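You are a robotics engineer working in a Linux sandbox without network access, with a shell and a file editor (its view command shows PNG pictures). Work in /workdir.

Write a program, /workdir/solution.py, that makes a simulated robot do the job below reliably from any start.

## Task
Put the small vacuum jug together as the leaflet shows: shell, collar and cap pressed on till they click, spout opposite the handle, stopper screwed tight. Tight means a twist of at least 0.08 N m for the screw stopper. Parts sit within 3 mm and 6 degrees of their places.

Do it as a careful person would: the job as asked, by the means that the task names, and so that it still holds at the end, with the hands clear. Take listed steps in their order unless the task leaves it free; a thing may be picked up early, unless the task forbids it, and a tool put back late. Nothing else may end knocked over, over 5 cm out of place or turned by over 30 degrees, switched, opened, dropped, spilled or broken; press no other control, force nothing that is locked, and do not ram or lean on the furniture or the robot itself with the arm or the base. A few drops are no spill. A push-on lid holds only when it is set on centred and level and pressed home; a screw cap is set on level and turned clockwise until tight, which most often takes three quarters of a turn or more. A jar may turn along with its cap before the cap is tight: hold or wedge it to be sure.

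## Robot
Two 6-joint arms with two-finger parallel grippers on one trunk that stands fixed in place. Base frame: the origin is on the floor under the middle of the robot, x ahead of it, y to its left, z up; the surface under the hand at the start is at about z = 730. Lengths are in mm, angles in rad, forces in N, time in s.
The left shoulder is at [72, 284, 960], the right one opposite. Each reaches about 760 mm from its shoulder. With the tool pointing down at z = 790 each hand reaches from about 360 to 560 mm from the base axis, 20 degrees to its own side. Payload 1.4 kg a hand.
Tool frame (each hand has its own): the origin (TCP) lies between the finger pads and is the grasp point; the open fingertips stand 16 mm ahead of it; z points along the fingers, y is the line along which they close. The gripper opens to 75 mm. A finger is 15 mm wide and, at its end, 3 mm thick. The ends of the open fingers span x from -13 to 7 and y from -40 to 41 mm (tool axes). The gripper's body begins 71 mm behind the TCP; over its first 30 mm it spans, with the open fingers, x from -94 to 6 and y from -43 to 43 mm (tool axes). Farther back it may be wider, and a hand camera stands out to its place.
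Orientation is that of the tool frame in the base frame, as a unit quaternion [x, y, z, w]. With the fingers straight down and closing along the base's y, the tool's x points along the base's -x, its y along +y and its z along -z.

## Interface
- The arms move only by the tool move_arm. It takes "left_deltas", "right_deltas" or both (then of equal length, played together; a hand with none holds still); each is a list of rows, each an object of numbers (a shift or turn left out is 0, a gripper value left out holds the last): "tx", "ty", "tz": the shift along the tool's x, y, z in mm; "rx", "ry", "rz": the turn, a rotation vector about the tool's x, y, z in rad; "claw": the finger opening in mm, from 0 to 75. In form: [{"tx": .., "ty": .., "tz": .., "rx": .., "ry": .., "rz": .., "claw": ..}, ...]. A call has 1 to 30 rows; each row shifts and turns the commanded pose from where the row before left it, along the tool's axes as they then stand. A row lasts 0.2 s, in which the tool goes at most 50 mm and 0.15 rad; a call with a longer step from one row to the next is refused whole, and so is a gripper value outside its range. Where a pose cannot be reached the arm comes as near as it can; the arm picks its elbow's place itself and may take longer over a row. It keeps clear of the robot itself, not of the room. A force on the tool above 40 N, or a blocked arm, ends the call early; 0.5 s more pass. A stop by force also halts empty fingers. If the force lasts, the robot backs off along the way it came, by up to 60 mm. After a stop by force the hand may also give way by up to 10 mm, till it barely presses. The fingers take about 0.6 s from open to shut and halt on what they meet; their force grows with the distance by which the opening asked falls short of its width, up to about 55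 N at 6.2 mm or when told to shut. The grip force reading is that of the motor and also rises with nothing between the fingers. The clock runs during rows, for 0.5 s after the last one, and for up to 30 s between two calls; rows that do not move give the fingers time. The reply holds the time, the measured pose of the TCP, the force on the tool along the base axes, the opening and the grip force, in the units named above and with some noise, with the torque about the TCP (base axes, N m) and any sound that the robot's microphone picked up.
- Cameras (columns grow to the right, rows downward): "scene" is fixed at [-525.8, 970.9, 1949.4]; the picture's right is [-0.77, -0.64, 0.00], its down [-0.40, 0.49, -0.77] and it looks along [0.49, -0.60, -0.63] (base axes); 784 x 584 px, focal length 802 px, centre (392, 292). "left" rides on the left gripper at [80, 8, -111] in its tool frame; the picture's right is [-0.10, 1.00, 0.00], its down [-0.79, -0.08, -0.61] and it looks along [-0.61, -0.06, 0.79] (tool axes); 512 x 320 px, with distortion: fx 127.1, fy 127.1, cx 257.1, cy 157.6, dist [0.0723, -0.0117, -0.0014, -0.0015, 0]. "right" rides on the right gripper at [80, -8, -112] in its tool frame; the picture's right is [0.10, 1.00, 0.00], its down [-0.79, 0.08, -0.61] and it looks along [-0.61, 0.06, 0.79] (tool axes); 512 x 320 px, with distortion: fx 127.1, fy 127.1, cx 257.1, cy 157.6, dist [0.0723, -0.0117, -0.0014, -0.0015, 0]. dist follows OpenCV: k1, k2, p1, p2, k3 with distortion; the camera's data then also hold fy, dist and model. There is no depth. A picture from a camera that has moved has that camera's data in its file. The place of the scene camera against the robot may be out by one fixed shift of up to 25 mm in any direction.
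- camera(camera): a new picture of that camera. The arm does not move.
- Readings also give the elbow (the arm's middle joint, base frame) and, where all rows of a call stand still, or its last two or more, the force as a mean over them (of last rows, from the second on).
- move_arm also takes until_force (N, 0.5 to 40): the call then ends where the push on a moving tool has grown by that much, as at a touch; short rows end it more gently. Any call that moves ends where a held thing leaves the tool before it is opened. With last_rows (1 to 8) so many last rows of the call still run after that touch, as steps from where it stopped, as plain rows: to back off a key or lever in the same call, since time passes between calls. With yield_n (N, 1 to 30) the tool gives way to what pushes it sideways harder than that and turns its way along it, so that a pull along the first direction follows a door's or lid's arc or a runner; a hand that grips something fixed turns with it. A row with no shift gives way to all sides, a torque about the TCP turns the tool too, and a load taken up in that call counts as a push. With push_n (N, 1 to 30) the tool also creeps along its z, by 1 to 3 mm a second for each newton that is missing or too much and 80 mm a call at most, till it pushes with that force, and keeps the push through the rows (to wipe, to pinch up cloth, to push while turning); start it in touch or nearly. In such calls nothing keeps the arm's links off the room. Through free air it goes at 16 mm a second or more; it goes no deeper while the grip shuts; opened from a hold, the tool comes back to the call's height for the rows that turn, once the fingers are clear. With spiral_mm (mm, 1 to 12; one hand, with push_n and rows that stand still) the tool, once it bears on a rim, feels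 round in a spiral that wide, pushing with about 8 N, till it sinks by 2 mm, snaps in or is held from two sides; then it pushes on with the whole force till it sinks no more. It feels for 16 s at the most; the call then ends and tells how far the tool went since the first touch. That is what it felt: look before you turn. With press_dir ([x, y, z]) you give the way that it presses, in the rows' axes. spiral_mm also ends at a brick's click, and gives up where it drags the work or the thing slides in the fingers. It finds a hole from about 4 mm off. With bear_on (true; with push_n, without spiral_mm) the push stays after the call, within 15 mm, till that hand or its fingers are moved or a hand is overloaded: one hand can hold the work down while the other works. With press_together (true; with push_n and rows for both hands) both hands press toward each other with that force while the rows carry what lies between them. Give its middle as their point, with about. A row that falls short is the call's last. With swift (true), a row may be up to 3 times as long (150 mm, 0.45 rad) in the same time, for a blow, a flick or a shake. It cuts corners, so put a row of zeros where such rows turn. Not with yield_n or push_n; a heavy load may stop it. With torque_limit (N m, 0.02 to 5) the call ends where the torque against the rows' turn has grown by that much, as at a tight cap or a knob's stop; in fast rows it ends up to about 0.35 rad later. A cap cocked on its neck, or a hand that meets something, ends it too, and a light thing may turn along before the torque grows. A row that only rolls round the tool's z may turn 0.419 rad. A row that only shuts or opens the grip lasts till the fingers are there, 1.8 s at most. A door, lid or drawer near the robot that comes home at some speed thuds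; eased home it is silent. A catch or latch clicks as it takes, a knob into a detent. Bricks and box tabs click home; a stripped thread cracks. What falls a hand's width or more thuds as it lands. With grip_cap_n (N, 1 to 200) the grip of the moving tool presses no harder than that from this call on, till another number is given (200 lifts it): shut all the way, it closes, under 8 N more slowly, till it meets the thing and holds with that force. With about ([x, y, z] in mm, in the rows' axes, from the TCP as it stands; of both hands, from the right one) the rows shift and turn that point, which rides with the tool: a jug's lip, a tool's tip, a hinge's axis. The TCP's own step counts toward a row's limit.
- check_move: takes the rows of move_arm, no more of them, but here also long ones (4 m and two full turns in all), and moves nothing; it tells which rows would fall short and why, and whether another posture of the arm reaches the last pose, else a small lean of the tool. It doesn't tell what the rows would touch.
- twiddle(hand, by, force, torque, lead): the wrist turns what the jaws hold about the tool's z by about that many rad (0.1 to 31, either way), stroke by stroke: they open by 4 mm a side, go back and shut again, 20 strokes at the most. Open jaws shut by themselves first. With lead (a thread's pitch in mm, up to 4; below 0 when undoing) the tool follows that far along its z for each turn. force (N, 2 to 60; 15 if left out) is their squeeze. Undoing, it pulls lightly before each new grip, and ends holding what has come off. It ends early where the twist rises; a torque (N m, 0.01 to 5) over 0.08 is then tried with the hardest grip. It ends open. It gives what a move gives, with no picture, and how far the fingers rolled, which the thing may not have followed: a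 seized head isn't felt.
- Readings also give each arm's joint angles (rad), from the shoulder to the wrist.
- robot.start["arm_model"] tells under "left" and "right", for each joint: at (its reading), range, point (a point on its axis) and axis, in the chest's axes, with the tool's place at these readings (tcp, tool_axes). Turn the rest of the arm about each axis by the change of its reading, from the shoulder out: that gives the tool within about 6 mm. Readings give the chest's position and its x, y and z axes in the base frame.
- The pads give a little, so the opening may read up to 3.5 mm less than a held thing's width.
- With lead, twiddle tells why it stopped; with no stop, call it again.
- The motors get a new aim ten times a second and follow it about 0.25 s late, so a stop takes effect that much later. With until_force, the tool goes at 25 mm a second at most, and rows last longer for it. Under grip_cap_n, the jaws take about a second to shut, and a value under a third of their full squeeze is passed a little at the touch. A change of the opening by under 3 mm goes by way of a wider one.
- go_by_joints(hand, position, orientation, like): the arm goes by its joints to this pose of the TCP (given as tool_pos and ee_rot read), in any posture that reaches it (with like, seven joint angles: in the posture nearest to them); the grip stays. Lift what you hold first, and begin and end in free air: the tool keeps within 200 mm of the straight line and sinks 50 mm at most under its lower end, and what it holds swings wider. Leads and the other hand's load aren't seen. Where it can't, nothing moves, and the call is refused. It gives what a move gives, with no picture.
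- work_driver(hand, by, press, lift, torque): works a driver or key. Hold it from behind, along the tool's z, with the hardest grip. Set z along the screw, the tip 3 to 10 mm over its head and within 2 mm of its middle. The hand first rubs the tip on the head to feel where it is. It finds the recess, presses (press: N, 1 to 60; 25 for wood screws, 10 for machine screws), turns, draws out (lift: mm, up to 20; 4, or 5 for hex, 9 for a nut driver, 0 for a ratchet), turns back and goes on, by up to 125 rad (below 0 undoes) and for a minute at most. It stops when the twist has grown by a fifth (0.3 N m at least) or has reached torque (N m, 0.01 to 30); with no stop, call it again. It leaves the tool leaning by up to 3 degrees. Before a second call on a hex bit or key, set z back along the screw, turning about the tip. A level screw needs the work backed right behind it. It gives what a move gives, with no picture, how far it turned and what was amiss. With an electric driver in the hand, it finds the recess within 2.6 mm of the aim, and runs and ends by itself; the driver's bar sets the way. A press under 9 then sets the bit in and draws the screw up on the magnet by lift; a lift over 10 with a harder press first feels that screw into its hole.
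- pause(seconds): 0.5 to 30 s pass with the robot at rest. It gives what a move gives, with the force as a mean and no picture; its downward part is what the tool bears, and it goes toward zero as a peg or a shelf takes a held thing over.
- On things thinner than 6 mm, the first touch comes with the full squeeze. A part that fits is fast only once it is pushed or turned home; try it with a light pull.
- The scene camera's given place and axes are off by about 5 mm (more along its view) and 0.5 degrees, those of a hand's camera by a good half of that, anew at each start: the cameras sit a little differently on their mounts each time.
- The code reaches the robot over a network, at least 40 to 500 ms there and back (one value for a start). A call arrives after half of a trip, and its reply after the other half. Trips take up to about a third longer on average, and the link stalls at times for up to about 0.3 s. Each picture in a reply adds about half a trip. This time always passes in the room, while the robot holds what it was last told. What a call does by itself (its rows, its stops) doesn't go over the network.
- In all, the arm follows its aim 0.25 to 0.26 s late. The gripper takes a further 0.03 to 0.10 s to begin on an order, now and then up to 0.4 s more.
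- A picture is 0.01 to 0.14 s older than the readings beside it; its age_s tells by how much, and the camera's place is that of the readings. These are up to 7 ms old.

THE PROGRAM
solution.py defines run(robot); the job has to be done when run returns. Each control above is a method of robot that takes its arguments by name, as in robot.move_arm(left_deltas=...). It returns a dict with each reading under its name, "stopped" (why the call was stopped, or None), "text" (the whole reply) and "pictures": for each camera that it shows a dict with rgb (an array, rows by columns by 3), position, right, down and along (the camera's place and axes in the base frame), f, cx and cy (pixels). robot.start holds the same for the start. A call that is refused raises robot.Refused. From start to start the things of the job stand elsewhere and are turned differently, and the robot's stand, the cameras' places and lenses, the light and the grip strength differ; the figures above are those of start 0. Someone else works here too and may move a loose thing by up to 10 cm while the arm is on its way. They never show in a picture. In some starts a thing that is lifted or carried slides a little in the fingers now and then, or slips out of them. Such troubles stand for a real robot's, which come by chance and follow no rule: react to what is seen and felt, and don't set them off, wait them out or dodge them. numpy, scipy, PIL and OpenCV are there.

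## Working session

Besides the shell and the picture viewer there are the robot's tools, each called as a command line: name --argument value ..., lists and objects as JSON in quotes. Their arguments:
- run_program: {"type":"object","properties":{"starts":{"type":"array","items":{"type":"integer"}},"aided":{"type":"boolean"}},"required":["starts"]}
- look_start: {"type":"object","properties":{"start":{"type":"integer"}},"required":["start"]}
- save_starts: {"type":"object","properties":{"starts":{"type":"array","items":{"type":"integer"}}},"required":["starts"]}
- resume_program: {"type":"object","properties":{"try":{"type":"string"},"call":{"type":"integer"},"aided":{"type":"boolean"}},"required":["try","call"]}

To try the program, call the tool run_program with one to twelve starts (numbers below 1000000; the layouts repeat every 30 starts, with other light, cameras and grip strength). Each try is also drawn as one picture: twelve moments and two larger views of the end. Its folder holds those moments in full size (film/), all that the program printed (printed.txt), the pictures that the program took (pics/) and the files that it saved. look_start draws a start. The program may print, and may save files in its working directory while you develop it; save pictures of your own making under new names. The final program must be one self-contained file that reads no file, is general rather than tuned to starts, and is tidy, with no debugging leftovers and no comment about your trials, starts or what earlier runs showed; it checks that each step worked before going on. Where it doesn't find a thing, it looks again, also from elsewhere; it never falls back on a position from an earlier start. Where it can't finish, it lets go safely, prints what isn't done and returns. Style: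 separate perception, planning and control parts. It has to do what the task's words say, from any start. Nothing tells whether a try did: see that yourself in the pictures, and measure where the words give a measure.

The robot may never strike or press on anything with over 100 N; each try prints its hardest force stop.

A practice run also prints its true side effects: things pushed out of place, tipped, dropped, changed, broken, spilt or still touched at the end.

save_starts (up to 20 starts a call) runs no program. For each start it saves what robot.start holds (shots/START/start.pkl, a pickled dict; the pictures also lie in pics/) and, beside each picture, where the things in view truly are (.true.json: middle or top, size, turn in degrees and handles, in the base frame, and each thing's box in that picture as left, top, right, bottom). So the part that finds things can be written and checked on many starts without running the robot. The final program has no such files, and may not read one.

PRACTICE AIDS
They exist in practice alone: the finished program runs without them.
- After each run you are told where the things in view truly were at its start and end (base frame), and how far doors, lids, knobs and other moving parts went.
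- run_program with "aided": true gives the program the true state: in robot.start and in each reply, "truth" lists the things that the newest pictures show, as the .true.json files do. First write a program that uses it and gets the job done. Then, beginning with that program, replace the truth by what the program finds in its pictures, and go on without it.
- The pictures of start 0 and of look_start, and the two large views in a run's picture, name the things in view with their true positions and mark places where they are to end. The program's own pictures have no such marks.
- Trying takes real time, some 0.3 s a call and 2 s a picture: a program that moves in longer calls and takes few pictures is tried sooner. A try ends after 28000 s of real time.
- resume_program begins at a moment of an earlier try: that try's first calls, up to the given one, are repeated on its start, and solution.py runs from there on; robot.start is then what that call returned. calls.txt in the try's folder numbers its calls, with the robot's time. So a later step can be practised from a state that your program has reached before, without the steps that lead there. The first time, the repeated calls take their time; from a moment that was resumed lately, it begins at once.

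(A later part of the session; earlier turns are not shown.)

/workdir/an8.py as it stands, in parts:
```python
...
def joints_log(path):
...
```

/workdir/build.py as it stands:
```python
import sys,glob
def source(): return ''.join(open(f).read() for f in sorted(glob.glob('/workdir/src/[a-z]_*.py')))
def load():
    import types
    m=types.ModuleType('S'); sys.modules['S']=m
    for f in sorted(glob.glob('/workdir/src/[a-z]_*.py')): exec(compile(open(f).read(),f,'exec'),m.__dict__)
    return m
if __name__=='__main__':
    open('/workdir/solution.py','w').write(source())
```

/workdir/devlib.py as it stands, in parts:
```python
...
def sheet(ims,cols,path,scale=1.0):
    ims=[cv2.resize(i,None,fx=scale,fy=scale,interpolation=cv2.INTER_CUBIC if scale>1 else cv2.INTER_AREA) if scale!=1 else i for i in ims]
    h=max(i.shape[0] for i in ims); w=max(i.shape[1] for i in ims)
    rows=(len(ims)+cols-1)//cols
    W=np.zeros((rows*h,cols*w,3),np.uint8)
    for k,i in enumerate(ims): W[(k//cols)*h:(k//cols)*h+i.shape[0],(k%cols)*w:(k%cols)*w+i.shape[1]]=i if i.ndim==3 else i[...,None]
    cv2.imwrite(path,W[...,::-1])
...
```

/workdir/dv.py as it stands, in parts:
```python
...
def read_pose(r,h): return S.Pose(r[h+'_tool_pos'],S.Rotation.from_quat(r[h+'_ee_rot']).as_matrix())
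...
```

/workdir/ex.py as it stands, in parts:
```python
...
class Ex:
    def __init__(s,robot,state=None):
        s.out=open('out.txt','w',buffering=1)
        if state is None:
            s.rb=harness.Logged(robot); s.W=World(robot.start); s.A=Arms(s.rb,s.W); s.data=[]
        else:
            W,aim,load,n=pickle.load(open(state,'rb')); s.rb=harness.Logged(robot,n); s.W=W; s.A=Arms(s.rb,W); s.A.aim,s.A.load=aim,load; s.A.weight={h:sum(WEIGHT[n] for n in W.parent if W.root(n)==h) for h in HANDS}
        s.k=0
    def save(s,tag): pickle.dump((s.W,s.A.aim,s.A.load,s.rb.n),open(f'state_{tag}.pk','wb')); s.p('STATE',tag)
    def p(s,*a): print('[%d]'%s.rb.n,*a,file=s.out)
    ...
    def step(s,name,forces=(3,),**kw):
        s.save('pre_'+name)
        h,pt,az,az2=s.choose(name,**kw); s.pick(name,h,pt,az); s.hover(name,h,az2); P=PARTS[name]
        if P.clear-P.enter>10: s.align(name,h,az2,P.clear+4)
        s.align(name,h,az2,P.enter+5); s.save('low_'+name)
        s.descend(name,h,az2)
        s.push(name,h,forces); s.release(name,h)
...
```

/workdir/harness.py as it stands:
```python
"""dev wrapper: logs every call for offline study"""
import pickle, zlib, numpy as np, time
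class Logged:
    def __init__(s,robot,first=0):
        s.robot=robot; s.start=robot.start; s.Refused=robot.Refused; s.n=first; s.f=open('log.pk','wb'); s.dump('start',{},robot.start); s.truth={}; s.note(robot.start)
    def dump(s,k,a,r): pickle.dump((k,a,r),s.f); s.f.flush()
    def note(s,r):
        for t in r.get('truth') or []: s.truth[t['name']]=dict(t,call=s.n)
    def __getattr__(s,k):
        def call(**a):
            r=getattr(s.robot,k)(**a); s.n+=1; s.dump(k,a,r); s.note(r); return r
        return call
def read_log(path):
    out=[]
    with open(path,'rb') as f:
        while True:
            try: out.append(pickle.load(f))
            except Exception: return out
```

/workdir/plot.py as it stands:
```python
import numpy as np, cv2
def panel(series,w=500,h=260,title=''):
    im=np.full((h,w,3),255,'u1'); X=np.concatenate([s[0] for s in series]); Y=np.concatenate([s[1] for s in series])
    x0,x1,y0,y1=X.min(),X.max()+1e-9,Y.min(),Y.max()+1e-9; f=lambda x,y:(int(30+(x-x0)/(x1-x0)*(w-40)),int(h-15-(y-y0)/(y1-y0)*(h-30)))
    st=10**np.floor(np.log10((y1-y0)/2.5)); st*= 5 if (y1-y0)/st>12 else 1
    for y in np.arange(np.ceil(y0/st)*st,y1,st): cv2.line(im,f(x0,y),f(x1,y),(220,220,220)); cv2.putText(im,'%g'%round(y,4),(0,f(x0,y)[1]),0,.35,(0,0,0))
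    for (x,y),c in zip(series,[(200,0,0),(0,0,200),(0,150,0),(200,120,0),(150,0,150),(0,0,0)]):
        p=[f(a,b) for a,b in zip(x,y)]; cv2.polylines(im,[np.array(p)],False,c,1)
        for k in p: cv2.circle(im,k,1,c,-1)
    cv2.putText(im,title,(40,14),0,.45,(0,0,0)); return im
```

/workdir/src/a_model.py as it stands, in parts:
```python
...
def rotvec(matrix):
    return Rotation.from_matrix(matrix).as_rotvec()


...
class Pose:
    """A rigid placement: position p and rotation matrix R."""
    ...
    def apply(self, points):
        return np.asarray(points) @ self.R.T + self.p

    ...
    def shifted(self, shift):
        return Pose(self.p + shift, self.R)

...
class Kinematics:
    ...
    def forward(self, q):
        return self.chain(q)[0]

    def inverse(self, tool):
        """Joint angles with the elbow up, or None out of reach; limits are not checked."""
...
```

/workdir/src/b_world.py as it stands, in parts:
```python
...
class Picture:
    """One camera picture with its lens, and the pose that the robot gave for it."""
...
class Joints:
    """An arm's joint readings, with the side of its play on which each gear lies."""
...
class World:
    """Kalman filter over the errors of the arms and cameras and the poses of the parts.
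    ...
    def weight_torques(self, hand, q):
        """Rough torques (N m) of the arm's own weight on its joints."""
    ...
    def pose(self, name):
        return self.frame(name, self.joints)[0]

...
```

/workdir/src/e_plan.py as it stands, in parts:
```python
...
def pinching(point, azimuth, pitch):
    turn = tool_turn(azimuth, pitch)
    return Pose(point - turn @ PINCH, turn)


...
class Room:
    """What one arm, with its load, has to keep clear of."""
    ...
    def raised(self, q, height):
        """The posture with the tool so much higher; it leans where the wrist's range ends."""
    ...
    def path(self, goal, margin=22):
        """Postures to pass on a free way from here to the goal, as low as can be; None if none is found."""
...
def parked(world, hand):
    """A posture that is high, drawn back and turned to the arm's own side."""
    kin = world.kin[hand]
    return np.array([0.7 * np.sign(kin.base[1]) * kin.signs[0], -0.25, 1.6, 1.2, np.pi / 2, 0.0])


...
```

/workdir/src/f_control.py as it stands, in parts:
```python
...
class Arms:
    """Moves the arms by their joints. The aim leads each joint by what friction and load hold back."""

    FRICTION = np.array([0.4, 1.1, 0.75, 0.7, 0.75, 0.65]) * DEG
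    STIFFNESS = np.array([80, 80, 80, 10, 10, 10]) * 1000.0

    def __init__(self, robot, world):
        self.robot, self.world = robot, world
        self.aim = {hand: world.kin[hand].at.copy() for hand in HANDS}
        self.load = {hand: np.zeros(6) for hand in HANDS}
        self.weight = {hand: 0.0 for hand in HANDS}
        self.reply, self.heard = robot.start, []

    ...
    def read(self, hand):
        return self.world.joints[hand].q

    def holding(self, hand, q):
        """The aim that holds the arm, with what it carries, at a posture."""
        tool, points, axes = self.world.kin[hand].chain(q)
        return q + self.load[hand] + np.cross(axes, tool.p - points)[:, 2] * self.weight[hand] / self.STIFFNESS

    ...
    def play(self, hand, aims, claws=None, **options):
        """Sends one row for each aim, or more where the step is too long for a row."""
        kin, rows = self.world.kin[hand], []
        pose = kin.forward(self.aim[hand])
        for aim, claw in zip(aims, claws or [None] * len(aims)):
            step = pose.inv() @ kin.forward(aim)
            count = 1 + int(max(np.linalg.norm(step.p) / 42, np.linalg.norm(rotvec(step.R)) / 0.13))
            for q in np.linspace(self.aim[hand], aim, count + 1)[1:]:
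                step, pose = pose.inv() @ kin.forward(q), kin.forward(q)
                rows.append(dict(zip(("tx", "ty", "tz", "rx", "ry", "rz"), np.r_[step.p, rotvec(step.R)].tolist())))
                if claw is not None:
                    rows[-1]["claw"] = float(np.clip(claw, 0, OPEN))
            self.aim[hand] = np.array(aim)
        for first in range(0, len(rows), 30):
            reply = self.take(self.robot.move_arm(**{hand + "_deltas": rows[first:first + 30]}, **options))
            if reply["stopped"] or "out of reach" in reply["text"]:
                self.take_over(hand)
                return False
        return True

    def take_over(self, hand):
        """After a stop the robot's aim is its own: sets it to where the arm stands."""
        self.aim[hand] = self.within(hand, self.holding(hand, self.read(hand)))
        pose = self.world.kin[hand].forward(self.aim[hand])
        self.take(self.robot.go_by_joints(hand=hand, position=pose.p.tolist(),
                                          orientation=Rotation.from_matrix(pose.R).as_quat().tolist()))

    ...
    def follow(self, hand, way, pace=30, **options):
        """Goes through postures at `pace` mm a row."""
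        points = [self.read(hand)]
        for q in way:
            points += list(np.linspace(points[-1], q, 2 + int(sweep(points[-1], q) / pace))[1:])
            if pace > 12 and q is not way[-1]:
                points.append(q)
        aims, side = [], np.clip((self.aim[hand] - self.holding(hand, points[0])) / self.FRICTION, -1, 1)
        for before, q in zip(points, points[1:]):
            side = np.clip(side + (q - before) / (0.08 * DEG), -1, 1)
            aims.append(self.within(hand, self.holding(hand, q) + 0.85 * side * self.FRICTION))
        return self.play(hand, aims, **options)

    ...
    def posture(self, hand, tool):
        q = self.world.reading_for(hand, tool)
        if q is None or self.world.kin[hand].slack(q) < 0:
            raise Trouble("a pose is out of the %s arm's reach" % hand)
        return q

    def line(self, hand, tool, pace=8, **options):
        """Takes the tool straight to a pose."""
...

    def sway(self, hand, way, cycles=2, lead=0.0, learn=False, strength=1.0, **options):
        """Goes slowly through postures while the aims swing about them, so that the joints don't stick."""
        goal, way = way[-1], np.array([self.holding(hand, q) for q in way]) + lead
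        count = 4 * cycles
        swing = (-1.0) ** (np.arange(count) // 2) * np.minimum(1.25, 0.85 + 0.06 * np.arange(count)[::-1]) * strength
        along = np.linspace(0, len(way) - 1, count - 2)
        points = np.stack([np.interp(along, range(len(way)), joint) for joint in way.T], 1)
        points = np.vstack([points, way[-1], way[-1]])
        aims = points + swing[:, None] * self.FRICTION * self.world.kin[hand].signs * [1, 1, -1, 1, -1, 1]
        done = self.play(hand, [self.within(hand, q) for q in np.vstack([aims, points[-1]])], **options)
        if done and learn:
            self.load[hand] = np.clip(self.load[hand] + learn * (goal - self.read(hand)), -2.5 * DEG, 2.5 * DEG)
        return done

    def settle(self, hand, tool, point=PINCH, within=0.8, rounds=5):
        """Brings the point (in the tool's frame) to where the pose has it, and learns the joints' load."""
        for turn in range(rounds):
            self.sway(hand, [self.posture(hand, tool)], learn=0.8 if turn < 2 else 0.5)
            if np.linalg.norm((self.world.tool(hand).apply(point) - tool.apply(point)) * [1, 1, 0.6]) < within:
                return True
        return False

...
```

```bash
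cd /workdir; cat > t8.py <<'E'
from dv import *
from S import *
from harness import read_log
W,aim,load,n=pickle.load(open('runs/017_start27/state_low_seal.pk','rb'))
k=W.kin['right']; h='right'
L=read_log('runs/019_start27/log.pk'); cmd=k.forward(aim[h]); print('load',load[h]/DEG)
for i,(kk,a,r) in enumerate(L[1:]):
    if kk=='camera':
        p=Picture(h,r['pictures'][h]); q=k.inverse(p.given@W.mount[h].inv()); 
        if i<22: print('   pic',q/DEG)
        continue
    for row in a['right_deltas']: cmd=cmd@Pose([row['tx'],row['ty'],row['tz']],rot([row['rx'],row['ry'],row['rz']]))
    q=np.array(r['right_joint angles'])[k.JOINTS]
    if i<22 or i>56: print(i+168,'  ',k.inverse(read_pose(r,'right'))/DEG,'cmd-q',(k.inverse(cmd)-q)/DEG,r['right_ft_force'],r['right_ft_torque'],r['time'])
E
python t8.py; cat an8.py
```

```text
load [-0.06  0.11 -1.15  0.54  0.07 -0.14]
168    [48.49 43.99 54.83 78.86 86.3  24.67] cmd-q [-0.07  0.47 -0.83  0.39 -0.21 -0.12] [0.6, 0.4, 0.3] [-0.01, 0.01, 0.02] 418.8
169    [48.51 44.15 54.68 79.18 86.19 24.91] cmd-q [-0.05  0.28 -0.62  0.23 -0.06 -0.3 ] [-1.7, -3.8, -1.5] [0.0, -0.02, 0.01] 421.4
   pic [48.54 44.14 54.67 79.12 86.17 24.8 ]
171    [48.57 44.33 55.01 78.52 86.16 24.61] cmd-q [ 0.13  0.09 -0.93  0.48 -0.02 -0.11] [1.4, 1.9, 0.4] [0.0, 0.0, 0.02] 424.8
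   pic [48.56 44.5  54.62 78.76 86.12 24.6 ]
173    [48.2  44.4  54.26 79.05 86.14 24.72] cmd-q [-0.13  0.03 -0.5   0.28 -0.06 -0.28] [3.7, 3.9, 1.6] [-0.02, 0.02, -0.04] 428.1
   pic [48.2  44.46 54.18 78.95 86.16 24.76]
175    [48.43 44.22 55.32 78.83 86.08 24.6 ] cmd-q [ 0.05  0.22 -1.02  0.48 -0.02 -0.07] [-3.5, -3.0, -1.9] [0.06, -0.05, 0.02] 431.5
   pic [48.45 44.35 55.06 79.11 86.09 24.62]
177    [48.54 44.41 53.87 79.3  86.37 24.72] cmd-q [ 0.07  0.08 -0.14 -0.04 -0.28 -0.2 ] [0.5, 2.1, 1.2] [-0.02, 0.0, 0.03] 434.9
   pic [48.57 44.45 53.8  79.26 86.38 24.74]
179    [48.46 44.36 55.25 78.89 86.26 24.72] cmd-q [-0.22  0.03 -1.25  0.47 -0.06 -0.18] [-0.2, 0.0, -0.7] [0.05, 0.03, 0.03] 438.2
   pic [48.52 44.39 55.11 78.97 86.33 24.72]
181    [48.42 44.43 55.02 79.24 86.12 24.8 ] cmd-q [-0.11  0.05 -1.    0.44 -0.11 -0.01] [-1.2, -0.9, -1.1] [-0.01, -0.01, 0.01] 441.6
   pic [48.39 44.51 54.87 79.24 86.06 24.75]
183    [48.6  44.28 55.02 78.82 86.54 24.98] cmd-q [ 0.02  0.18 -0.96  0.45 -0.16 -0.17] [2.0, 1.7, 1.4] [-0.04, -0.01, -0.01] 445.0
   pic [48.6  44.36 54.88 78.89 86.56 24.93]
185    [48.65 44.15 56.34 78.24 86.38 24.69] cmd-q [-0.03  0.26 -1.98  0.72 -0.21 -0.14] [-1.3, -0.2, -0.6] [0.01, -0.01, 0.05] 448.4
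   pic [48.68 44.4  55.86 78.44 86.41 24.67]
187    [48.38 44.33 55.35 78.86 86.1  24.43] cmd-q [-0.2   0.24 -1.33  0.61 -0.1  -0.16] [-1.8, -1.3, -1.3] [0.04, -0.01, 0.02] 451.7
   pic [48.39 44.35 55.26 78.86 86.16 24.47]
189    [48.44 44.26 55.42 78.78 86.58 24.7 ] cmd-q [-0.2   0.24 -1.33  0.4  -0.26 -0.17] [2.5, 2.9, 0.0] [-0.07, 0.03, 0.02] 455.2
225    [48.35 44.3  54.45 79.16 86.41 24.63] cmd-q [-0.09  0.13 -0.36  0.5  -0.23 -0.31] [2.3, 3.2, 2.2] [-0.01, 0.0, 0.01] 554.7
226    [48.39 44.19 54.69 79.03 86.42 24.79] cmd-q [-0.2   0.24 -0.42  0.24 -0.43 -0.55] [-1.1, -0.9, -0.7] [0.0, 0.02, -0.02] 557.4
227    [48.45 44.36 55.01 78.69 86.45 25.09] cmd-q [-0.26  0.13 -1.05  0.38 -0.2  -0.49] [1.2, -0.4, 0.2] [-0.04, 0.04, -0.02] 560.0
228    [48.43 44.36 54.97 79.07 86.34 25.17] cmd-q [-0.2   0.13 -0.93  0.33 -0.35 -0.47] [-0.6, -0.4, -2.0] [-0.03, 0.0, 0.04] 562.7
229    [48.38 44.67 55.29 78.86 86.31 25.11] cmd-q [-0.2   1.37 -1.16  0.45 -0.35 -0.47] [-3.9, -4.9, -0.9] [-0.01, -0.02, 0.04] 564.1
230    [48.36 44.56 55.1  79.   86.29 25.1 ] cmd-q [-0.2  -1.67 -0.82  0.27 -0.35 -0.47] [0.3, 0.2, -1.9] [0.04, 0.0, 0.02] 565.6
231    [48.42 44.68 55.25 78.88 86.31 25.15] cmd-q [-0.2   1.57 -1.05  0.45 -0.35 -0.47] [-4.4, -4.8, -0.6] [0.0, 0.0, 0.01] 567.0
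232    [48.46 44.67 54.49 79.24 86.34 25.09] cmd-q [-0.2  -1.66 -0.53  0.27 -0.35 -0.47] [2.9, 2.6, -2.1] [0.02, -0.02, 0.06] 568.7
233    [48.56 45.36 54.45 79.23 86.43 25.17] cmd-q [-0.26  1.17 -0.53  0.27 -0.35 -0.47] [-5.3, -5.7, -1.4] [0.02, -0.02, -0.02] 570.2
234    [48.45 45.32 54.3  79.27 86.41 25.18] cmd-q [-0.2  -1.5  -0.42  0.27 -0.35 -0.47] [6.7, 7.5, 2.0] [-0.07, 0.04, -0.03] 571.6
235    [48.52 45.24 55.06 78.74 86.43 25.13] cmd-q [-0.26  1.82 -1.05  0.68 -0.46 -0.47] [-2.0, -1.6, 1.0] [-0.02, 0.02, -0.01] 573.1
236    [48.5  45.2  54.88 78.95 86.43 25.22] cmd-q [-0.2  -1.73 -0.65  0.33 -0.35 -0.47] [4.7, 5.8, -0.2] [-0.02, 0.01, 0.02] 574.5
from dv import *
from harness import read_log
import sys
def joints_log(path):
    L=read_log(path); W=S.World(L[0][2]); cmd={h:W.kin[h].forward(W.kin[h].at) for h in S.HANDS}; out=[]; last={h:W.kin[h].at for h in S.HANDS}
    for i,(k,a,r) in enumerate(L):
        if k not in('move_arm','go_by_joints'): continue
        for h in S.HANDS:
            K=W.kin[h]; qs=[]
            if k=='go_by_joints' and a['hand']==h: cmd[h]=S.Pose(a['position'],S.Rotation.from_quat(a['orientation']).as_matrix()); qs=[K.inverse(cmd[h])]
            for row in a.get(h+'_deltas',[]):
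                cmd[h]=cmd[h]@S.Pose([row.get(c,0) for c in('tx','ty','tz')],S.rot([row.get(c,0) for c in('rx','ry','rz')])); qs.append(K.inverse(cmd[h]))
            q=K.inverse(read_pose(r,h)); tool,P,A=K.chain(q)
            tau=np.cross(A,tool.p-P)@np.array(r[h+'_ft_force'])/1000+A@np.array(r[h+'_ft_torque'])
            out.append(dict(i=i,h=h,qs=np.array(qs),aim=K.inverse(cmd[h]),q=q,dq=q-last[h],tau=tau,t=r['time'],g=W.weight_torques(h,q),qr=np.array(r[h+'_joint angles'])[K.JOINTS])); last[h]=q
    return out
if __name__=='__main__':
    D=joints_log(sys.argv[1]+'/log.pk')
    for h in S.HANDS:
        d=[x for x in D if x['h']==h]; X=np.array([x['aim']-x['q'] for x in d]); Y=np.array([x['tau'] for x in d])
        for j in range(6):
            c=np.polyfit(X[:,j],Y[:,j],1); print(h,j,c,np.std(Y[:,j]-np.polyval(c,X[:,j])),np.std(Y[:,j]))
    for x in D:
        if x['h']=='left' and 36<x['i']<56 or 84<x['i']<96 and x['h']=='left': print(x['i'],'%.1f'%x['t'],'lead',(x['aim']-x['q'])/S.DEG,'dq',x['dq']/S.DEG)
```

```bash
cd /workdir; cat > t9.py <<'E'
from dv import *
from S import *
from an8 import joints_log
from plot import panel
import glob
D=[]
for r in ['007_start25','008_start25','009_start27','011_start3','011_start27','012_start27','012_start3','013_start27','014_start21','014_start9','014_start27']:
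    try:
        L=joints_log(f'runs/{r}/log.pk')
    except Exception as e: print(r,e); continue
    D+= [dict(x,run=r) for x in L if len(x['qs'])>1]
print(len(D))
import inspect; print(inspect.signature(panel))
ims=[]
for j in range(6):
    X=[];Y=[];Sg=[]
    for x in D:
        qs=x['qs'][:,j]; 
        if abs(x['dq'][j])>4*DEG and len(qs)>3 and (np.sign(np.diff(qs[-4:]))==np.sign(x['dq'][j])).all() and abs(qs[-1]-qs[-4])>2.5*DEG:
            X.append(x['g'][j]); Y.append((x['aim']-x['q'])[j]/DEG); Sg.append(np.sign(x['dq'][j]))
    X,Y,Sg=map(np.array,(X,Y,Sg))
    A=np.c_[np.ones(len(X)),X,Sg,Sg*abs(X)]; c=np.linalg.lstsq(A,Y,rcond=None)[0]
    print(j,len(X),'bias,bias*g,fric,fric*g',c,'res',np.std(Y-A@c).round(2),'g range',X.min().round(1),X.max().round(1))
    im=np.full((300,400,3),255,'u1'); cv2.line(im,(0,150),(400,150),(0,0,0))
    for a,b,s in zip(X,Y,Sg): cv2.circle(im,(int(10+380*(a-X.min())/(np.ptp(X)+1e-6)),int(150-b*60)),2,(255,0,0) if s>0 else (0,0,255),-1)
    ims.append(im)
sheet(ims[1:4],3,'v/a.png')
E
rm -f v/a.png; python t9.py
```

```text
007_start25 [Errno 2] No such file or directory: 'runs/007_start25/log.pk'
008_start25 [Errno 2] No such file or directory: 'runs/008_start25/log.pk'
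013_start27 'left'
712
(series, w=500, h=260, title='')
0 74 bias,bias*g,fric,fric*g [-0.04  0.    0.26  0.  ] res 0.26 g range 0.0 0.0
1 84 bias,bias*g,fric,fric*g [ 0.07 -0.02  0.15  0.11] res 0.29 g range 2.8 13.0
2 68 bias,bias*g,fric,fric*g [-0.08 -0.02  0.27  0.11] res 0.49 g range 1.3 6.5
3 84 bias,bias*g,fric,fric*g [-0.11  0.01  1.17  0.34] res 0.52 g range -0.8 1.7
4 58 bias,bias*g,fric,fric*g [ 0.03 -0.74  1.13  0.35] res 0.3 g range -0.5 0.5
5 77 bias,bias*g,fric,fric*g [   0.08 -968.15    1.29  -80.  ] res 0.63 g range -0.0 0.0
```

View /workdir/v/a.png

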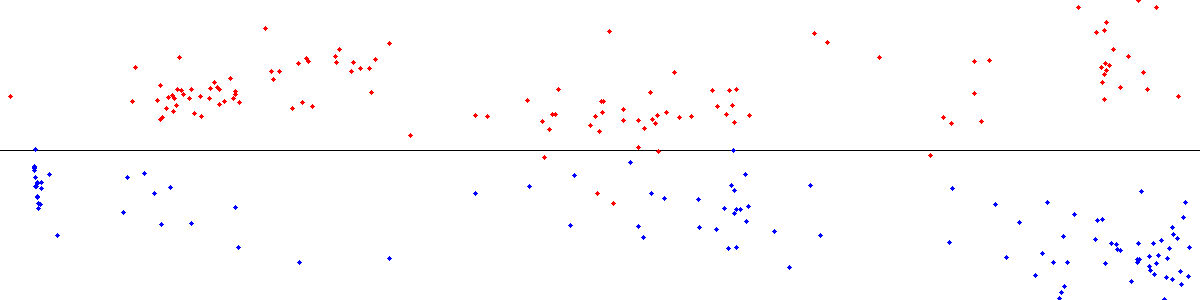

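```bash
cd /workdir; cat >> t9.py <<'E'
import collections
for j in range(6):
    R=collections.defaultdict(list)
    for x in D:
        qs=x['qs'][:,j]
        if abs(x['dq'][j])>4*DEG and len(qs)>3 and (np.sign(np.diff(qs[-4:]))==np.sign(x['dq'][j])).all() and abs(qs[-1]-qs[-4])>1.5*DEG:
            f=[.3,.15+.11*abs(x['g'][j]),.27+.11*abs(x['g'][j]),1,1,1][j]
            R[x['run'].split('start')[1],x['h'][0]].append((x['aim']-x['q'])[j]/DEG*np.sign(x['dq'][j])/f)
    print(j,' '.join('%s%s %.2f±%.2f(%d)'%(*k,np.median(v),np.std(v),len(v)) for k,v in sorted(R.items()) if len(v)>2))
E
python t9.py | tail -6; cat an9.py an10.py | head -60; ls runs/012_start27
```

```text
0 21l 0.95±0.55(15) 21r 1.10±0.40(9) 27l 0.94±1.29(19) 27r 1.09±0.67(13) 9l 0.59±0.76(13) 9r 0.70±0.65(13)
1 21l 0.98±0.20(21) 21r 1.10±0.58(6) 27l 1.01±0.41(25) 27r 0.96±0.33(12) 9l 0.91±0.29(16) 9r 0.89±0.31(15)
2 21l 0.85±0.33(20) 21r 1.00±0.51(4) 27l 1.03±1.02(21) 27r 0.56±0.56(10) 9l 1.01±0.52(15) 9r 1.05±0.38(10)
3 21l 1.72±0.58(20) 21r 1.66±0.41(4) 27l 1.50±0.50(28) 27r 1.41±0.50(11) 9l 1.38±0.71(13) 9r 1.41±0.59(17)
4 21l 1.09±0.39(14) 21r 1.17±0.43(6) 27l 1.09±0.37(17) 27r 1.06±0.56(10) 9l 1.16±0.35(12) 9r 1.26±0.35(8)
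5 21l 1.24±0.57(18) 21r 1.20±0.68(8) 27l 1.15±0.89(18) 27r 1.31±0.53(12) 9l 1.17±0.51(15) 9r 1.35±0.41(11)
from an8 import *
from plot import panel
D=[x for x in joints_log(sys.argv[1]+'/log.pk') if x['h']=='left'][3:]
a=np.array([x['aim'] for x in D])/S.DEG; q=np.array([x['q'] for x in D])/S.DEG; qr=np.array([x['qr'] for x in D])/S.DEG; t=np.arange(len(D)); m=a.mean(0); tau=np.array([x['tau'] for x in D])
print((q-qr).mean(0),(q-qr).std(0))
sheet([panel([(t,a[:,j]-m[j]),(t,q[:,j]-m[j]),(t,qr[:,j]-m[j]),(t,-tau[:,j])],title='J%d'%(j+1)) for j in range(6)],2,'v/a.png')
from an8 import *
L=read_log('runs/010_start27/log.pk'); W=S.World(L[0][2]); R=[r for k,a,r in L[5:]]
for k in ('right_tool_pos','right_ee_rot','right_joint angles','right_ft_force','right_ft_torque'):
    x=np.array([r[k] for r in R]); print(k,np.array2string(np.diff(x,axis=0).std(0)/1.414,precision=5),np.array2string(x[-1]-x[0],precision=4))
D=[x for x in joints_log('runs/010_start27/log.pk') if x['h']=='left'][3:]
X=np.array([np.r_[x['aim']-x['q'],1] for x in D]); Y=np.array([L[x['i']][2]['left_ft_force']+L[x['i']][2]['left_ft_torque'] for x in D])
B=np.linalg.lstsq(X,Y,rcond=None)[0]; print(B.T); print((Y-X@B).std(0),Y.std(0))
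tool,P,A=W.kin['left'].chain(D[30]['q']); Jt=np.hstack([np.cross(A,tool.p-P)/1000,A]); print(-np.linalg.inv(Jt)*[80,80,80,10,10,10]); print(-np.linalg.pinv(Jt[:,:3])*[80,80,80,10,10,10])
print(L[6][2]['text'])
L=read_log('runs/009_start27/log.pk'); print({k:v for k,v in L[5][2]['pictures']['left'].items() if k!='rgb'})
calls.txt
film
film.png
log.pk
out.txt
pics
printed.txt
solution.py
```

```bash
cd /workdir; python - <<'E'
s=open('src/f_control.py').read()
s=s.replace("    FRICTION = np.array([0.4, 1.1, 0.75, 0.7, 0.75, 0.65]) * DEG\n","    FRICTION = np.array([[0.4, 0.2, 0.3, 0.6, 0.7, 0.6], [0, 0.11, 0.11, 0.12, 0.12, 0]]) * DEG\n")
s=s.replace('''    def holding(self''','''    def friction(self, hand, q):
        """How far friction lets each joint lag; it grows with the weight on the joint."""
        return self.FRICTION[0] + self.FRICTION[1] * np.abs(self.world.weight_torques(hand, q))

    def holding(self''')
s=s.replace("points[0])) / self.FRICTION, -1, 1)","points[0])) / self.friction(hand, points[0]), -1, 1)")
s=s.replace("0.85 * side * self.FRICTION","0.9 * side * self.friction(hand, q)")
s=s.replace("swing[:, None] * self.FRICTION *","swing[:, None] * self.friction(hand, goal) *")
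open('src/f_control.py','w').write(s)
E
cat > solution.py <<'E'
import sys,os; sys.path.insert(0,'/workdir')
from ex import *
def run(robot):
    e=Ex(robot); W,A=e.W,e.A; h='left'; rng=np.random.default_rng(0); s=int(os.getcwd().split('start')[1])
    r,z,pt={3:(520,930,25),9:(400,950,10),21:(450,930,20),27:(330,930,0)}[s]
    A.follow('right',[parked(W,'right')])
    T=pinching(W.kin[h].base*[1,1,0]+[r*np.cos(.6),-r*np.sin(.6),z],-.6,pt*DEG); q0=A.posture(h,T)
    A.follow(h,[Room(W,h).raised(q0,60),q0]); A.settle(h,T,rounds=3,within=0); e.p('q0',q0/DEG,'fr',A.friction(h,q0)/DEG)
    sq=lambda a,n=2:np.array(a)*(-1.)**(np.arange(len(a))//n)
    sg=W.kin[h].signs*[1,1,-1,1,-1,1]; R0=rot(UP*-.6)
    for name,amps in (('p4x2',sq(np.linspace(1.25,.85,8))),('p4x3',sq(np.linspace(1.4,.6,12))),('p4x5',sq(np.linspace(1.4,.6,20))),('p2',sq(np.linspace(2.2,.9,14),1)),('p2long',sq(np.linspace(2.6,.8,26),1)),('p4hi',sq(np.linspace(1.9,.6,14)))):
        R=[];X=[];Dr=[]
        for k in range(12):
            g=q0+rng.normal(0,.35*DEG,6); base=A.holding(h,g)
            A.play(h,[base+sg*A.friction(h,g)*a for a in amps]+[base]*2); q1=A.read(h)
            if k%3==0: A.play(h,[base]*2); Dr.append((A.read(h)-q1)/DEG)
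            R.append((q1-g)/DEG); X.append((W.kin[h].forward(q1).p-W.kin[h].forward(g).p)@R0)
        R=np.array(R);X=np.array(X); e.p(name,'mean',R.mean(0),'sd',R.std(0),'xyz sd',X.std(0),'drift',np.sqrt(np.mean(np.square(Dr),0)))
E
```

```text
(no output)
```

run_program --starts '[3,9,21,27]' --aided true

```text
start 3: the program ran to its end; ended at 388 s after 114 calls; force stops 0; side effects: none; picture: runs/020_start3/film.png
truly, at the start (base frame, mm): jug foot middle [440.0, 105.0, 741.0], turned 59.0 degrees; buffer ring middle [304.0, 213.0, 738.0], turned -79.0 degrees; silvered liner middle [513.0, 251.0, 805.0], turned -35.0 degrees; sealing ring middle [421.0, -81.0, 735.0], turned 125.0 degrees; tea infuser middle [550.0, -41.0, 770.0], turned 144.0 degrees; steel shell middle [303.0, 406.0, 804.0], turned 157.0 degrees; pouring collar middle [291.0, 5.0, 750.0], turned -178.0 degrees; screw stopper middle [406.0, -210.0, 743.0], turned 5.0 degrees; steel cap middle [539.0, -351.0, 737.0], turned -178.0 degrees
truly, at the end (base frame, mm): jug foot middle [440.0, 105.0, 741.0], turned 59.0 degrees; buffer ring middle [304.0, 213.0, 738.0], turned -79.0 degrees; silvered liner middle [513.0, 251.0, 805.0], turned -35.0 degrees; sealing ring middle [421.0, -81.0, 735.0], turned 125.0 degrees; tea infuser middle [550.0, -41.0, 770.0], turned 144.0 degrees; steel shell middle [303.0, 406.0, 804.0], turned 157.0 degrees; pouring collar middle [291.0, 5.0, 750.0], turned -178.0 degrees; screw stopper middle [406.0, -210.0, 743.0], turned 5.0 degrees; steel cap middle [539.0, -351.0, 737.0], turned -178.0 degrees; leaflet middle [718.0, 99.0, 863.0], turned -91.0 degrees

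start 9: the program ran to its end; ended at 354 s after 113 calls; force stops 0; side effects: none; picture: runs/020_start9/film.png
truly, at the start (base frame, mm): jug foot middle [396.0, 89.0, 741.0], turned 170.0 degrees; buffer ring middle [473.0, 232.0, 738.0], turned -157.0 degrees; silvered liner middle [553.0, 338.0, 805.0], turned -29.0 degrees; sealing ring middle [469.0, -278.0, 735.0], turned -172.0 degrees; tea infuser middle [351.0, -282.0, 770.0], turned -1.0 degrees; steel shell middle [286.0, 386.0, 804.0], turned 33.0 degrees; pouring collar middle [529.0, -137.0, 750.0], turned 131.0 degrees; screw stopper middle [427.0, -88.0, 743.0], turned -68.0 degrees; steel cap middle [389.0, -367.0, 737.0], turned 113.0 degrees
truly, at the end (base frame, mm): jug foot middle [396.0, 89.0, 741.0], turned 170.0 degrees; buffer ring middle [473.0, 232.0, 738.0], turned -157.0 degrees; silvered liner middle [553.0, 338.0, 805.0], turned -29.0 degrees; sealing ring middle [469.0, -278.0, 735.0], turned -172.0 degrees; tea infuser middle [351.0, -282.0, 770.0], turned -1.0 degrees; steel shell middle [286.0, 386.0, 804.0], turned 33.0 degrees; pouring collar middle [529.0, -137.0, 750.0], turned 131.0 degrees; screw stopper middle [427.0, -88.0, 743.0], turned -68.0 degrees; steel cap middle [389.0, -367.0, 737.0], turned 113.0 degrees; leaflet middle [745.0, 22.0, 863.0], turned -89.0 degrees

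start 21: the program ran to its end; ended at 354 s after 113 calls; force stops 0; side effects: none; picture: runs/020_start21/film.png
truly, at the start (base frame, mm): jug foot middle [353.0, 71.0, 741.0], turned 51.0 degrees; buffer ring middle [357.0, 328.0, 738.0], turned -50.0 degrees; silvered liner middle [370.0, 210.0, 805.0], turned 83.0 degrees; sealing ring middle [219.0, 338.0, 735.0], turned 154.0 degrees; tea infuser middle [484.0, 219.0, 770.0], turned -125.0 degrees; steel shell middle [481.0, 558.0, 804.0], turned -135.0 degrees; pouring collar middle [502.0, 39.0, 750.0], turned -20.0 degrees; screw stopper middle [331.0, -61.0, 743.0], turned 6.0 degrees; steel cap middle [396.0, -274.0, 737.0], turned 175.0 degrees; leaflet middle [678.0, 119.0, 863.0], turned -86.0 degrees
truly, at the end (base frame, mm): jug foot middle [353.0, 71.0, 741.0], turned 51.0 degrees; buffer ring middle [357.0, 328.0, 738.0], turned -50.0 degrees; silvered liner middle [370.0, 210.0, 805.0], turned 83.0 degrees; sealing ring middle [219.0, 338.0, 735.0], turned 154.0 degrees; tea infuser middle [484.0, 219.0, 770.0], turned -125.0 degrees; steel shell middle [481.0, 558.0, 804.0], turned -135.0 degrees; pouring collar middle [502.0, 39.0, 750.0], turned -20.0 degrees; screw stopper middle [331.0, -61.0, 743.0], turned 6.0 degrees; steel cap middle [396.0, -274.0, 737.0], turned 175.0 degrees; leaflet middle [678.0, 119.0, 863.0], turned -86.0 degrees

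start 27: the program ran to its end; ended at 371 s after 101 calls; force stops 0; side effects: none; picture: runs/020_start27/film.png
truly, at the start (base frame, mm): jug foot middle [325.0, 32.0, 741.0], turned 15.0 degrees; buffer ring middle [335.0, 171.0, 738.0], turned -8.0 degrees; silvered liner middle [391.0, 277.0, 805.0], turned -17.0 degrees; sealing ring middle [335.0, -180.0, 735.0], turned 74.0 degrees; tea infuser middle [536.0, -153.0, 770.0], turned 15.0 degrees; steel shell middle [321.0, 440.0, 804.0], turned 123.0 degrees; pouring collar middle [485.0, 31.0, 750.0], turned -70.0 degrees; screw stopper middle [470.0, 147.0, 743.0], turned 59.0 degrees; steel cap middle [248.0, -330.0, 737.0], turned 24.0 degrees
truly, at the end (base frame, mm): jug foot middle [325.0, 32.0, 741.0], turned 15.0 degrees; buffer ring middle [335.0, 171.0, 738.0], turned -8.0 degrees; silvered liner middle [391.0, 277.0, 805.0], turned -17.0 degrees; sealing ring middle [335.0, -180.0, 735.0], turned 74.0 degrees; tea infuser middle [536.0, -153.0, 770.0], turned 15.0 degrees; steel shell middle [321.0, 440.0, 804.0], turned 123.0 degrees; pouring collar middle [485.0, 31.0, 750.0], turned -70.0 degrees; screw stopper middle [470.0, 147.0, 743.0], turned 59.0 degrees; steel cap middle [248.0, -330.0, 737.0], turned 24.0 degrees; leaflet middle [714.0, 15.0, 863.0], turned -98.0 degrees
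```

```bash
cd /workdir; for d in runs/020*; do echo $d; cut -c1-210 $d/out.txt; tail -3 $d/printed.txt; done
```

```text
runs/020_start21
[5] q0 [34.39 29.86 75.39 53.77 90.    0.02] fr [0.4  1.33 0.96 0.7  0.7  0.6 ]
[21] p4x2 mean [-0.13 -0.06 -0.12  0.    0.02 -0.11] sd [0.11 0.2  0.23 0.17 0.05 0.1 ] xyz sd [1.11 0.77 1.16] drift [0.   0.   0.02 0.02 0.   0.  ]
[37] p4x3 mean [ 0.09 -0.05 -0.08 -0.06  0.12  0.08] sd [0.12 0.1  0.16 0.15 0.09 0.14] xyz sd [0.69 0.85 0.55] drift [0.01 0.01 0.02 0.01 0.   0.01]
[53] p4x5 mean [ 0.33 -0.17 -0.01 -0.25  0.21  0.29] sd [0.08 0.08 0.15 0.18 0.07 0.11] xyz sd [0.65 0.61 0.85] drift [0.   0.02 0.04 0.02 0.   0.  ]
[69] p2 mean [ 0.28 -0.02  0.11 -0.36  0.21  0.41] sd [0.1  0.25 0.2  0.17 0.09 0.12] xyz sd [0.95 0.84 1.67] drift [0.01 0.01 0.03 0.02 0.   0.01]
[97] p2long mean [ 0.24 -0.4   0.29 -0.44  0.22  0.3 ] sd [0.09 0.15 0.26 0.16 0.06 0.06] xyz sd [0.66 0.66 1.07] drift [0.01 0.01 0.03 0.02 0.   0.01]
[113] p4hi mean [ 0.13 -0.06  0.14 -0.47  0.14  0.22] sd [0.06 0.15 0.22 0.15 0.08 0.1 ] xyz sd [0.6  0.34 0.73] drift [0.   0.01 0.02 0.01 0.   0.  ]
runs/020_start27
[5] q0 [34.39 22.36 86.46 70.58 90.02 -0.  ] fr [0.4  1.15 0.89 0.62 0.7  0.6 ]
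[21] p4x2 mean [-0.02  0.09  0.08 -0.04  0.02  0.12] sd [0.07 0.14 0.13 0.14 0.11 0.1 ] xyz sd [0.56 0.29 0.46] drift [0.01 0.01 0.01 0.   0.   0.01]
[37] p4x3 mean [ 0.05 -0.1   0.38 -0.3   0.09  0.23] sd [0.05 0.09 0.15 0.08 0.08 0.07] xyz sd [0.42 0.29 0.27] drift [0.01 0.01 0.02 0.01 0.   0.01]
[53] p4x5 mean [ 0.01 -0.12  0.52 -0.44  0.09  0.18] sd [0.06 0.07 0.07 0.09 0.08 0.09] xyz sd [0.4  0.34 0.54] drift [0.   0.01 0.01 0.   0.   0.  ]
[69] p2 mean [-0.03  0.2   0.13 -0.12  0.02  0.29] sd [0.08 0.2  0.17 0.18 0.14 0.14] xyz sd [0.9  0.51 1.27] drift [0.   0.   0.01 0.02 0.   0.  ]
[85] p2long mean [-0.04  0.21  0.04 -0.08  0.02  0.22] sd [0.07 0.05 0.1  0.08 0.07 0.09] xyz sd [0.37 0.39 0.38] drift [0.01 0.01 0.01 0.   0.   0.01]
[101] p4hi mean [-0.07  0.15  0.13 -0.22  0.06  0.24] sd [0.03 0.14 0.12 0.09 0.06 0.08] xyz sd [0.49 0.25 0.48] drift [0.01 0.05 0.05 0.05 0.02 0.01]
runs/020_start3
[6] q0 [34.37 43.24 54.57 56.09 90.02 -0.03] fr [0.4  1.52 0.97 0.71 0.7  0.6 ]
[22] p4x2 mean [-0.12 -0.18 -0.03 -0.04  0.01 -0.19] sd [0.09 0.23 0.41 0.24 0.12 0.11] xyz sd [0.75 0.74 2.04] drift [0.01 0.02 0.04 0.03 0.   0.01]
[38] p4x3 mean [-0.18  0.01 -0.47  0.12 -0.07 -0.29] sd [0.07 0.25 0.36 0.2  0.08 0.08] xyz sd [0.87 0.58 2.49] drift [0.01 0.1  0.19 0.16 0.04 0.  ]
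[54] p4x5 mean [ 0.11  0.14 -0.84  0.28  0.13  0.02] sd [0.16 0.22 0.38 0.23 0.12 0.18] xyz sd [0.68 1.38 2.09] drift [0.01 0.07 0.12 0.11 0.02 0.01]
[70] p2 mean [ 0.49  0.24 -0.36  0.07  0.26  0.42] sd [0.12 0.28 0.49 0.3  0.12 0.11] xyz sd [0.82 1.   2.25] drift [0.01 0.02 0.06 0.04 0.   0.01]
[98] p2long mean [ 0.51 -0.05 -0.36  0.07  0.25  0.35] sd [0.04 0.21 0.51 0.2  0.1  0.07] xyz sd [1.34 0.5  2.85] drift [0.   0.03 0.07 0.04 0.   0.  ]
[114] p4hi mean [ 0.33 -0.06 -0.3  -0.01  0.23  0.15] sd [0.08 0.21 0.38 0.2  0.07 0.15] xyz sd [0.95 0.87 2.11] drift [0.01 0.08 0.14 0.11 0.02 0.  ]
runs/020_start9
[5] q0 [34.39 28.38 72.17 68.64 90.    0.01] fr [0.4  1.28 0.92 0.66 0.7  0.6 ]
[21] p4x2 mean [-0.07  0.01 -0.15  0.03 -0.01  0.12] sd [0.06 0.16 0.31 0.17 0.13 0.12] xyz sd [0.73 0.43 1.31] drift [0.01 0.01 0.02 0.02 0.   0.01]
[37] p4x3 mean [-0.12 -0.   -0.29  0.08 -0.08  0.11] sd [0.06 0.17 0.25 0.17 0.09 0.06] xyz sd [0.39 0.33 1.11] drift [0.01 0.06 0.09 0.09 0.02 0.01]
[53] p4x5 mean [-0.15  0.09 -0.45  0.15 -0.2   0.17] sd [0.05 0.11 0.18 0.15 0.07 0.07] xyz sd [0.52 0.33 0.98] drift [0.   0.   0.01 0.01 0.   0.  ]
[69] p2 mean [-0.17  0.23 -0.19  0.03 -0.17  0.19] sd [0.07 0.25 0.24 0.14 0.14 0.14] xyz sd [0.48 0.52 1.41] drift [0. 0. 0. 0. 0. 0.]
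[97] p2long mean [-0.26 -0.12 -0.23 -0.01 -0.26  0.03] sd [0.06 0.08 0.18 0.15 0.07 0.1 ] xyz sd [0.23 0.38 0.6 ] drift [0.   0.01 0.03 0.02 0.   0.  ]
[113] p4hi mean [-0.27  0.04 -0.22  0.05 -0.19  0.06] sd [0.07 0.11 0.22 0.16 0.06 0.08] xyz sd [0.56 0.46 1.12] drift [0.01 0.01 0.02 0.02 0.   0.01]
```

```bash
cd /workdir; sed -n 8,9p runs/020_start3/calls.txt | cut -c1-400; cat > t10.py <<'E'
from dv import *
from S import *
from harness import read_log
for run in ('020_start3','020_start21','020_start9'):
  L=read_log(f'runs/{run}/log.pk'); W=World(L[0][2]); h='left'; K=W.kin[h]
  for name,dt,dr,order in (('exact',9,9,0),('1,3',1,3,0),('2,3',2,3,0),('2,4',2,4,0),('1,4',1,4,0),('1,2',1,2,0),('3,3',3,3,0)):
    cmd=K.forward(K.at); R=[]
    for i,(k,a,r) in enumerate(L[1:]):
        for row in a.get(h+'_deltas',[]):
            cmd=cmd@Pose(np.round([row[c] for c in('tx','ty','tz')],dt),rot(np.round([row[c] for c in('rx','ry','rz')],dr)))
        if i>5 and len(a.get(h+'_deltas',[]))>5:
            e=cmd.inv()@read_pose(r,h); R.append(np.r_[e.p,rotvec(e.R)/DEG])
    R=np.array(R); print(run,name,len(R),R.std(0))
    if name=='exact': E=R
  print(np.array([x.mean(0) for x in np.array_split(E,9)]))
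E
python t10.py
```

```text
8 23.9 s move_arm
9 26.8 s move_arm
020_start3 exact 72 [2.5  2.46 3.51 0.18 0.61 0.27]
020_start3 1,3 72 [2.64 0.69 3.64 0.29 0.69 0.34]
020_start3 2,3 72 [2.53 2.49 3.51 0.29 0.69 0.34]
020_start3 2,4 72 [2.49 2.47 3.5  0.17 0.62 0.31]
020_start3 1,4 72 [2.61 0.68 3.64 0.17 0.62 0.31]
020_start3 1,2 72 [3.08 2.24 3.67 3.91 1.77 4.57]
020_start3 3,3 72 [2.54 2.49 3.52 0.29 0.69 0.34]
[[ 3.5   0.5   3.43 -0.06  0.69  0.01]
 [ 2.68  0.45  3.07 -0.02  0.6   0.11]
 [ 2.36  0.94  3.42 -0.    0.63  0.09]
 [ 1.17 -0.79  2.82 -0.06  0.52  0.06]
 [ 2.56 -3.82  4.39 -0.04  0.72  0.  ]
 [ 3.94 -5.02  5.24 -0.04  0.86 -0.01]
 [-1.04 -4.79 -3.69 -0.42 -0.62  0.72]
 [ 0.31 -4.51 -0.09 -0.24 -0.07  0.37]
 [ 2.04 -2.87  2.65 -0.1   0.48  0.13]]
020_start21 exact 71 [0.94 1.34 1.23 0.07 0.22 0.13]
020_start21 1,3 71 [0.92 0.65 1.11 0.12 0.28 0.17]
020_start21 2,3 71 [0.93 1.38 1.23 0.12 0.28 0.17]
020_start21 2,4 71 [0.94 1.35 1.23 0.07 0.22 0.12]
020_start21 1,4 71 [0.92 0.64 1.11 0.07 0.22 0.12]
020_start21 1,2 71 [1.23 1.5  1.23 2.13 2.22 8.73]
020_start21 3,3 71 [0.93 1.36 1.23 0.12 0.28 0.17]
[[ 2.2   0.7   2.43 -0.05  0.57 -0.04]
 [ 2.49  0.04  2.38 -0.03  0.56  0.03]
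 [ 2.35 -1.68  2.54 -0.09  0.56  0.04]
 [ 1.23 -3.25  1.94 -0.06  0.28  0.06]
 [ 2.22 -2.28  3.48 -0.09  0.41 -0.07]
 [ 1.98 -2.52  3.1  -0.08  0.43 -0.16]
 [ 1.82 -2.26  1.68 -0.1   0.17 -0.03]
 [ 1.61 -1.68  2.72 -0.09  0.28 -0.11]
 [ 1.86 -1.26  3.57 -0.05  0.33 -0.05]]
020_start9 exact 71 [0.72 0.53 1.3  0.12 0.22 0.12]
020_start9 1,3 71 [0.66 0.42 1.31 0.59 0.35 0.27]
020_start9 2,3 71 [0.71 0.49 1.32 0.59 0.35 0.27]
020_start9 2,4 71 [0.73 0.51 1.32 0.12 0.23 0.13]
020_start9 1,4 71 [0.67 0.41 1.31 0.12 0.23 0.13]
020_start9 1,2 71 [ 1.26  0.68  1.59  2.27  9.38 10.86]
020_start9 3,3 71 [0.7  0.51 1.3  0.59 0.35 0.27]
[[ 0.4   0.16  1.84  0.07  0.44 -0.07]
 [ 0.17  0.38  1.85  0.17  0.37 -0.08]
 [-0.21  0.19  1.68  0.15  0.34 -0.1 ]
 [-0.29  0.07  1.64  0.28  0.37 -0.21]
 [ 0.52  0.24  3.24  0.28  0.66 -0.16]
 [ 0.4   0.56  3.17  0.21  0.55 -0.26]
 [-0.31  0.74  1.13  0.27  0.2  -0.18]
 [-0.07  0.69  1.51  0.26  0.32 -0.13]
 [ 0.56  1.3   2.57  0.24  0.5  -0.21]]
```

```bash
cd /workdir
python - <<'E'
s=open('src/f_control.py').read()
s=s.replace('''        self.load = {hand''','''        self.command = {hand: world.kin[hand].tool for hand in HANDS}
        self.load = {hand''',1)
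s=s.replace('''        pose = kin.forward(self.aim[hand])
        for aim''','''        for aim''')
s=s.replace("step = pose.inv() @ kin.forward(aim)","step = self.command[hand].inv() @ kin.forward(aim)")
s=s.replace('''                step, pose = pose.inv() @ kin.forward(q), kin.forward(q)
                rows.append(dict(zip(("tx", "ty", "tz", "rx", "ry", "rz"), np.r_[step.p, rotvec(step.R)].tolist())))
''','''                step = self.command[hand].inv() @ kin.forward(q)
                shift, turn = np.round(step.p, 1), np.round(rotvec(step.R), 4)
                self.command[hand] = self.command[hand] @ Pose(shift, rot(turn))
                rows.append(dict(zip(("tx", "ty", "tz", "rx", "ry", "rz"), np.r_[shift, turn].tolist())))
''')
s=s.replace("        pose = self.world.kin[hand].forward(self.aim[hand])\n","        pose = self.command[hand] = self.world.kin[hand].forward(self.aim[hand])\n")
s=s.replace("np.minimum(1.25, 0.85 + 0.06 * np.arange(count)[::-1]) * strength","np.minimum(strength, 0.65 + 0.065 * np.arange(count)[::-1])")
s=s.replace("cycles=2, lead=0.0, learn=False, strength=1.0","cycles=3, lead=0.0, learn=False, strength=1.35")
s=s.replace("np.vstack([aims, points[-1]])","np.vstack([aims, points[-2:]])")
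s=s.replace("        done = self.play(hand, [self.within","        self.world.joints[hand] = Joints(self.read(hand))\n        done = self.play(hand, [self.within")
open('src/f_control.py','w').write(s)
s=open('ex.py').read()
s=s.replace("s.A.aim,s.A.load=aim,load;","s.A.aim,s.A.load=aim,load[0] if type(load) is tuple else load; s.A.command=load[1] if type(load) is tuple else {h:W.kin[h].forward(aim[h]) for h in HANDS};")
s=s.replace("(s.W,s.A.aim,s.A.load,s.rb.n)","(s.W,s.A.aim,(s.A.load,s.A.command),s.rb.n)")
open('ex.py','w').write(s)
E
cat > solution.py <<'E'
import sys,os; sys.path.insert(0,'/workdir')
from ex import *
def run(robot):
    e=Ex(robot); W,A=e.W,e.A; h='left'; rng=np.random.default_rng(0); s=int(os.getcwd().split('start')[1])
    r,z,pt={3:(500,930,30),9:(400,950,10),21:(450,930,20)}[s]; K=W.kin[h]
    A.follow('right',[parked(W,'right')])
    T=pinching(W.kin[h].base*[1,1,0]+[r*np.cos(.6),-r*np.sin(.6),z],-.6,pt*DEG); q0=A.posture(h,T)
    A.follow(h,[Room(W,h).raised(q0,60),q0]); A.settle(h,T,rounds=3,within=0); e.p('q0',q0/DEG,'fr',A.friction(h,q0)/DEG)
    R0=rot(UP*-.6); err=lambda g:(K.forward(A.read(h)).apply(PINCH)-K.forward(g).apply(PINCH))@R0
    q1=A.posture(h,T.shifted(-UP*8)); m=np.eye(6)[1]; S0=[]
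    for name in ('j2','j2dither','sway2','sway3','plain'):
        X=[];Q=[]
        for k in range(9):
            A.sway(h,[q0],learn=.25); S0.append(err(q0)); b=A.read(h); g=q1
            if name[:2]=='j2':
                g=b+m*8/r; a0=A.aim[h].copy(); a1=a0*(1-m)+m*A.holding(h,g); f=m*A.friction(h,g)
                if name=='j2': A.play(h,list(np.linspace(a0+.5*f,a1+f,4))+[a1+f])
                else: A.play(h,[a+f*(1.1 if i%4<2 else 0.1) for i,a in enumerate(np.linspace(a0,a1,10))])
                g=b*(1-m)+m*A.read(h); Q.append((A.read(h)-b)/DEG)
            elif name=='plain': A.follow(h,[q1],pace=3)
            else: A.sway(h,[q0,q1],int(name[-1]),strength=1.0)
            X.append(err(g))
        X=np.array(X); e.p(name,'mean',X.mean(0),'sd',X.std(0),*((np.mean(Q,0),np.std(Q,0)) if Q else ()))
    e.p('settle',np.mean(S0,0),np.std(S0,0),'load',A.load[h]/DEG)
E
```

```text
(no output)
```

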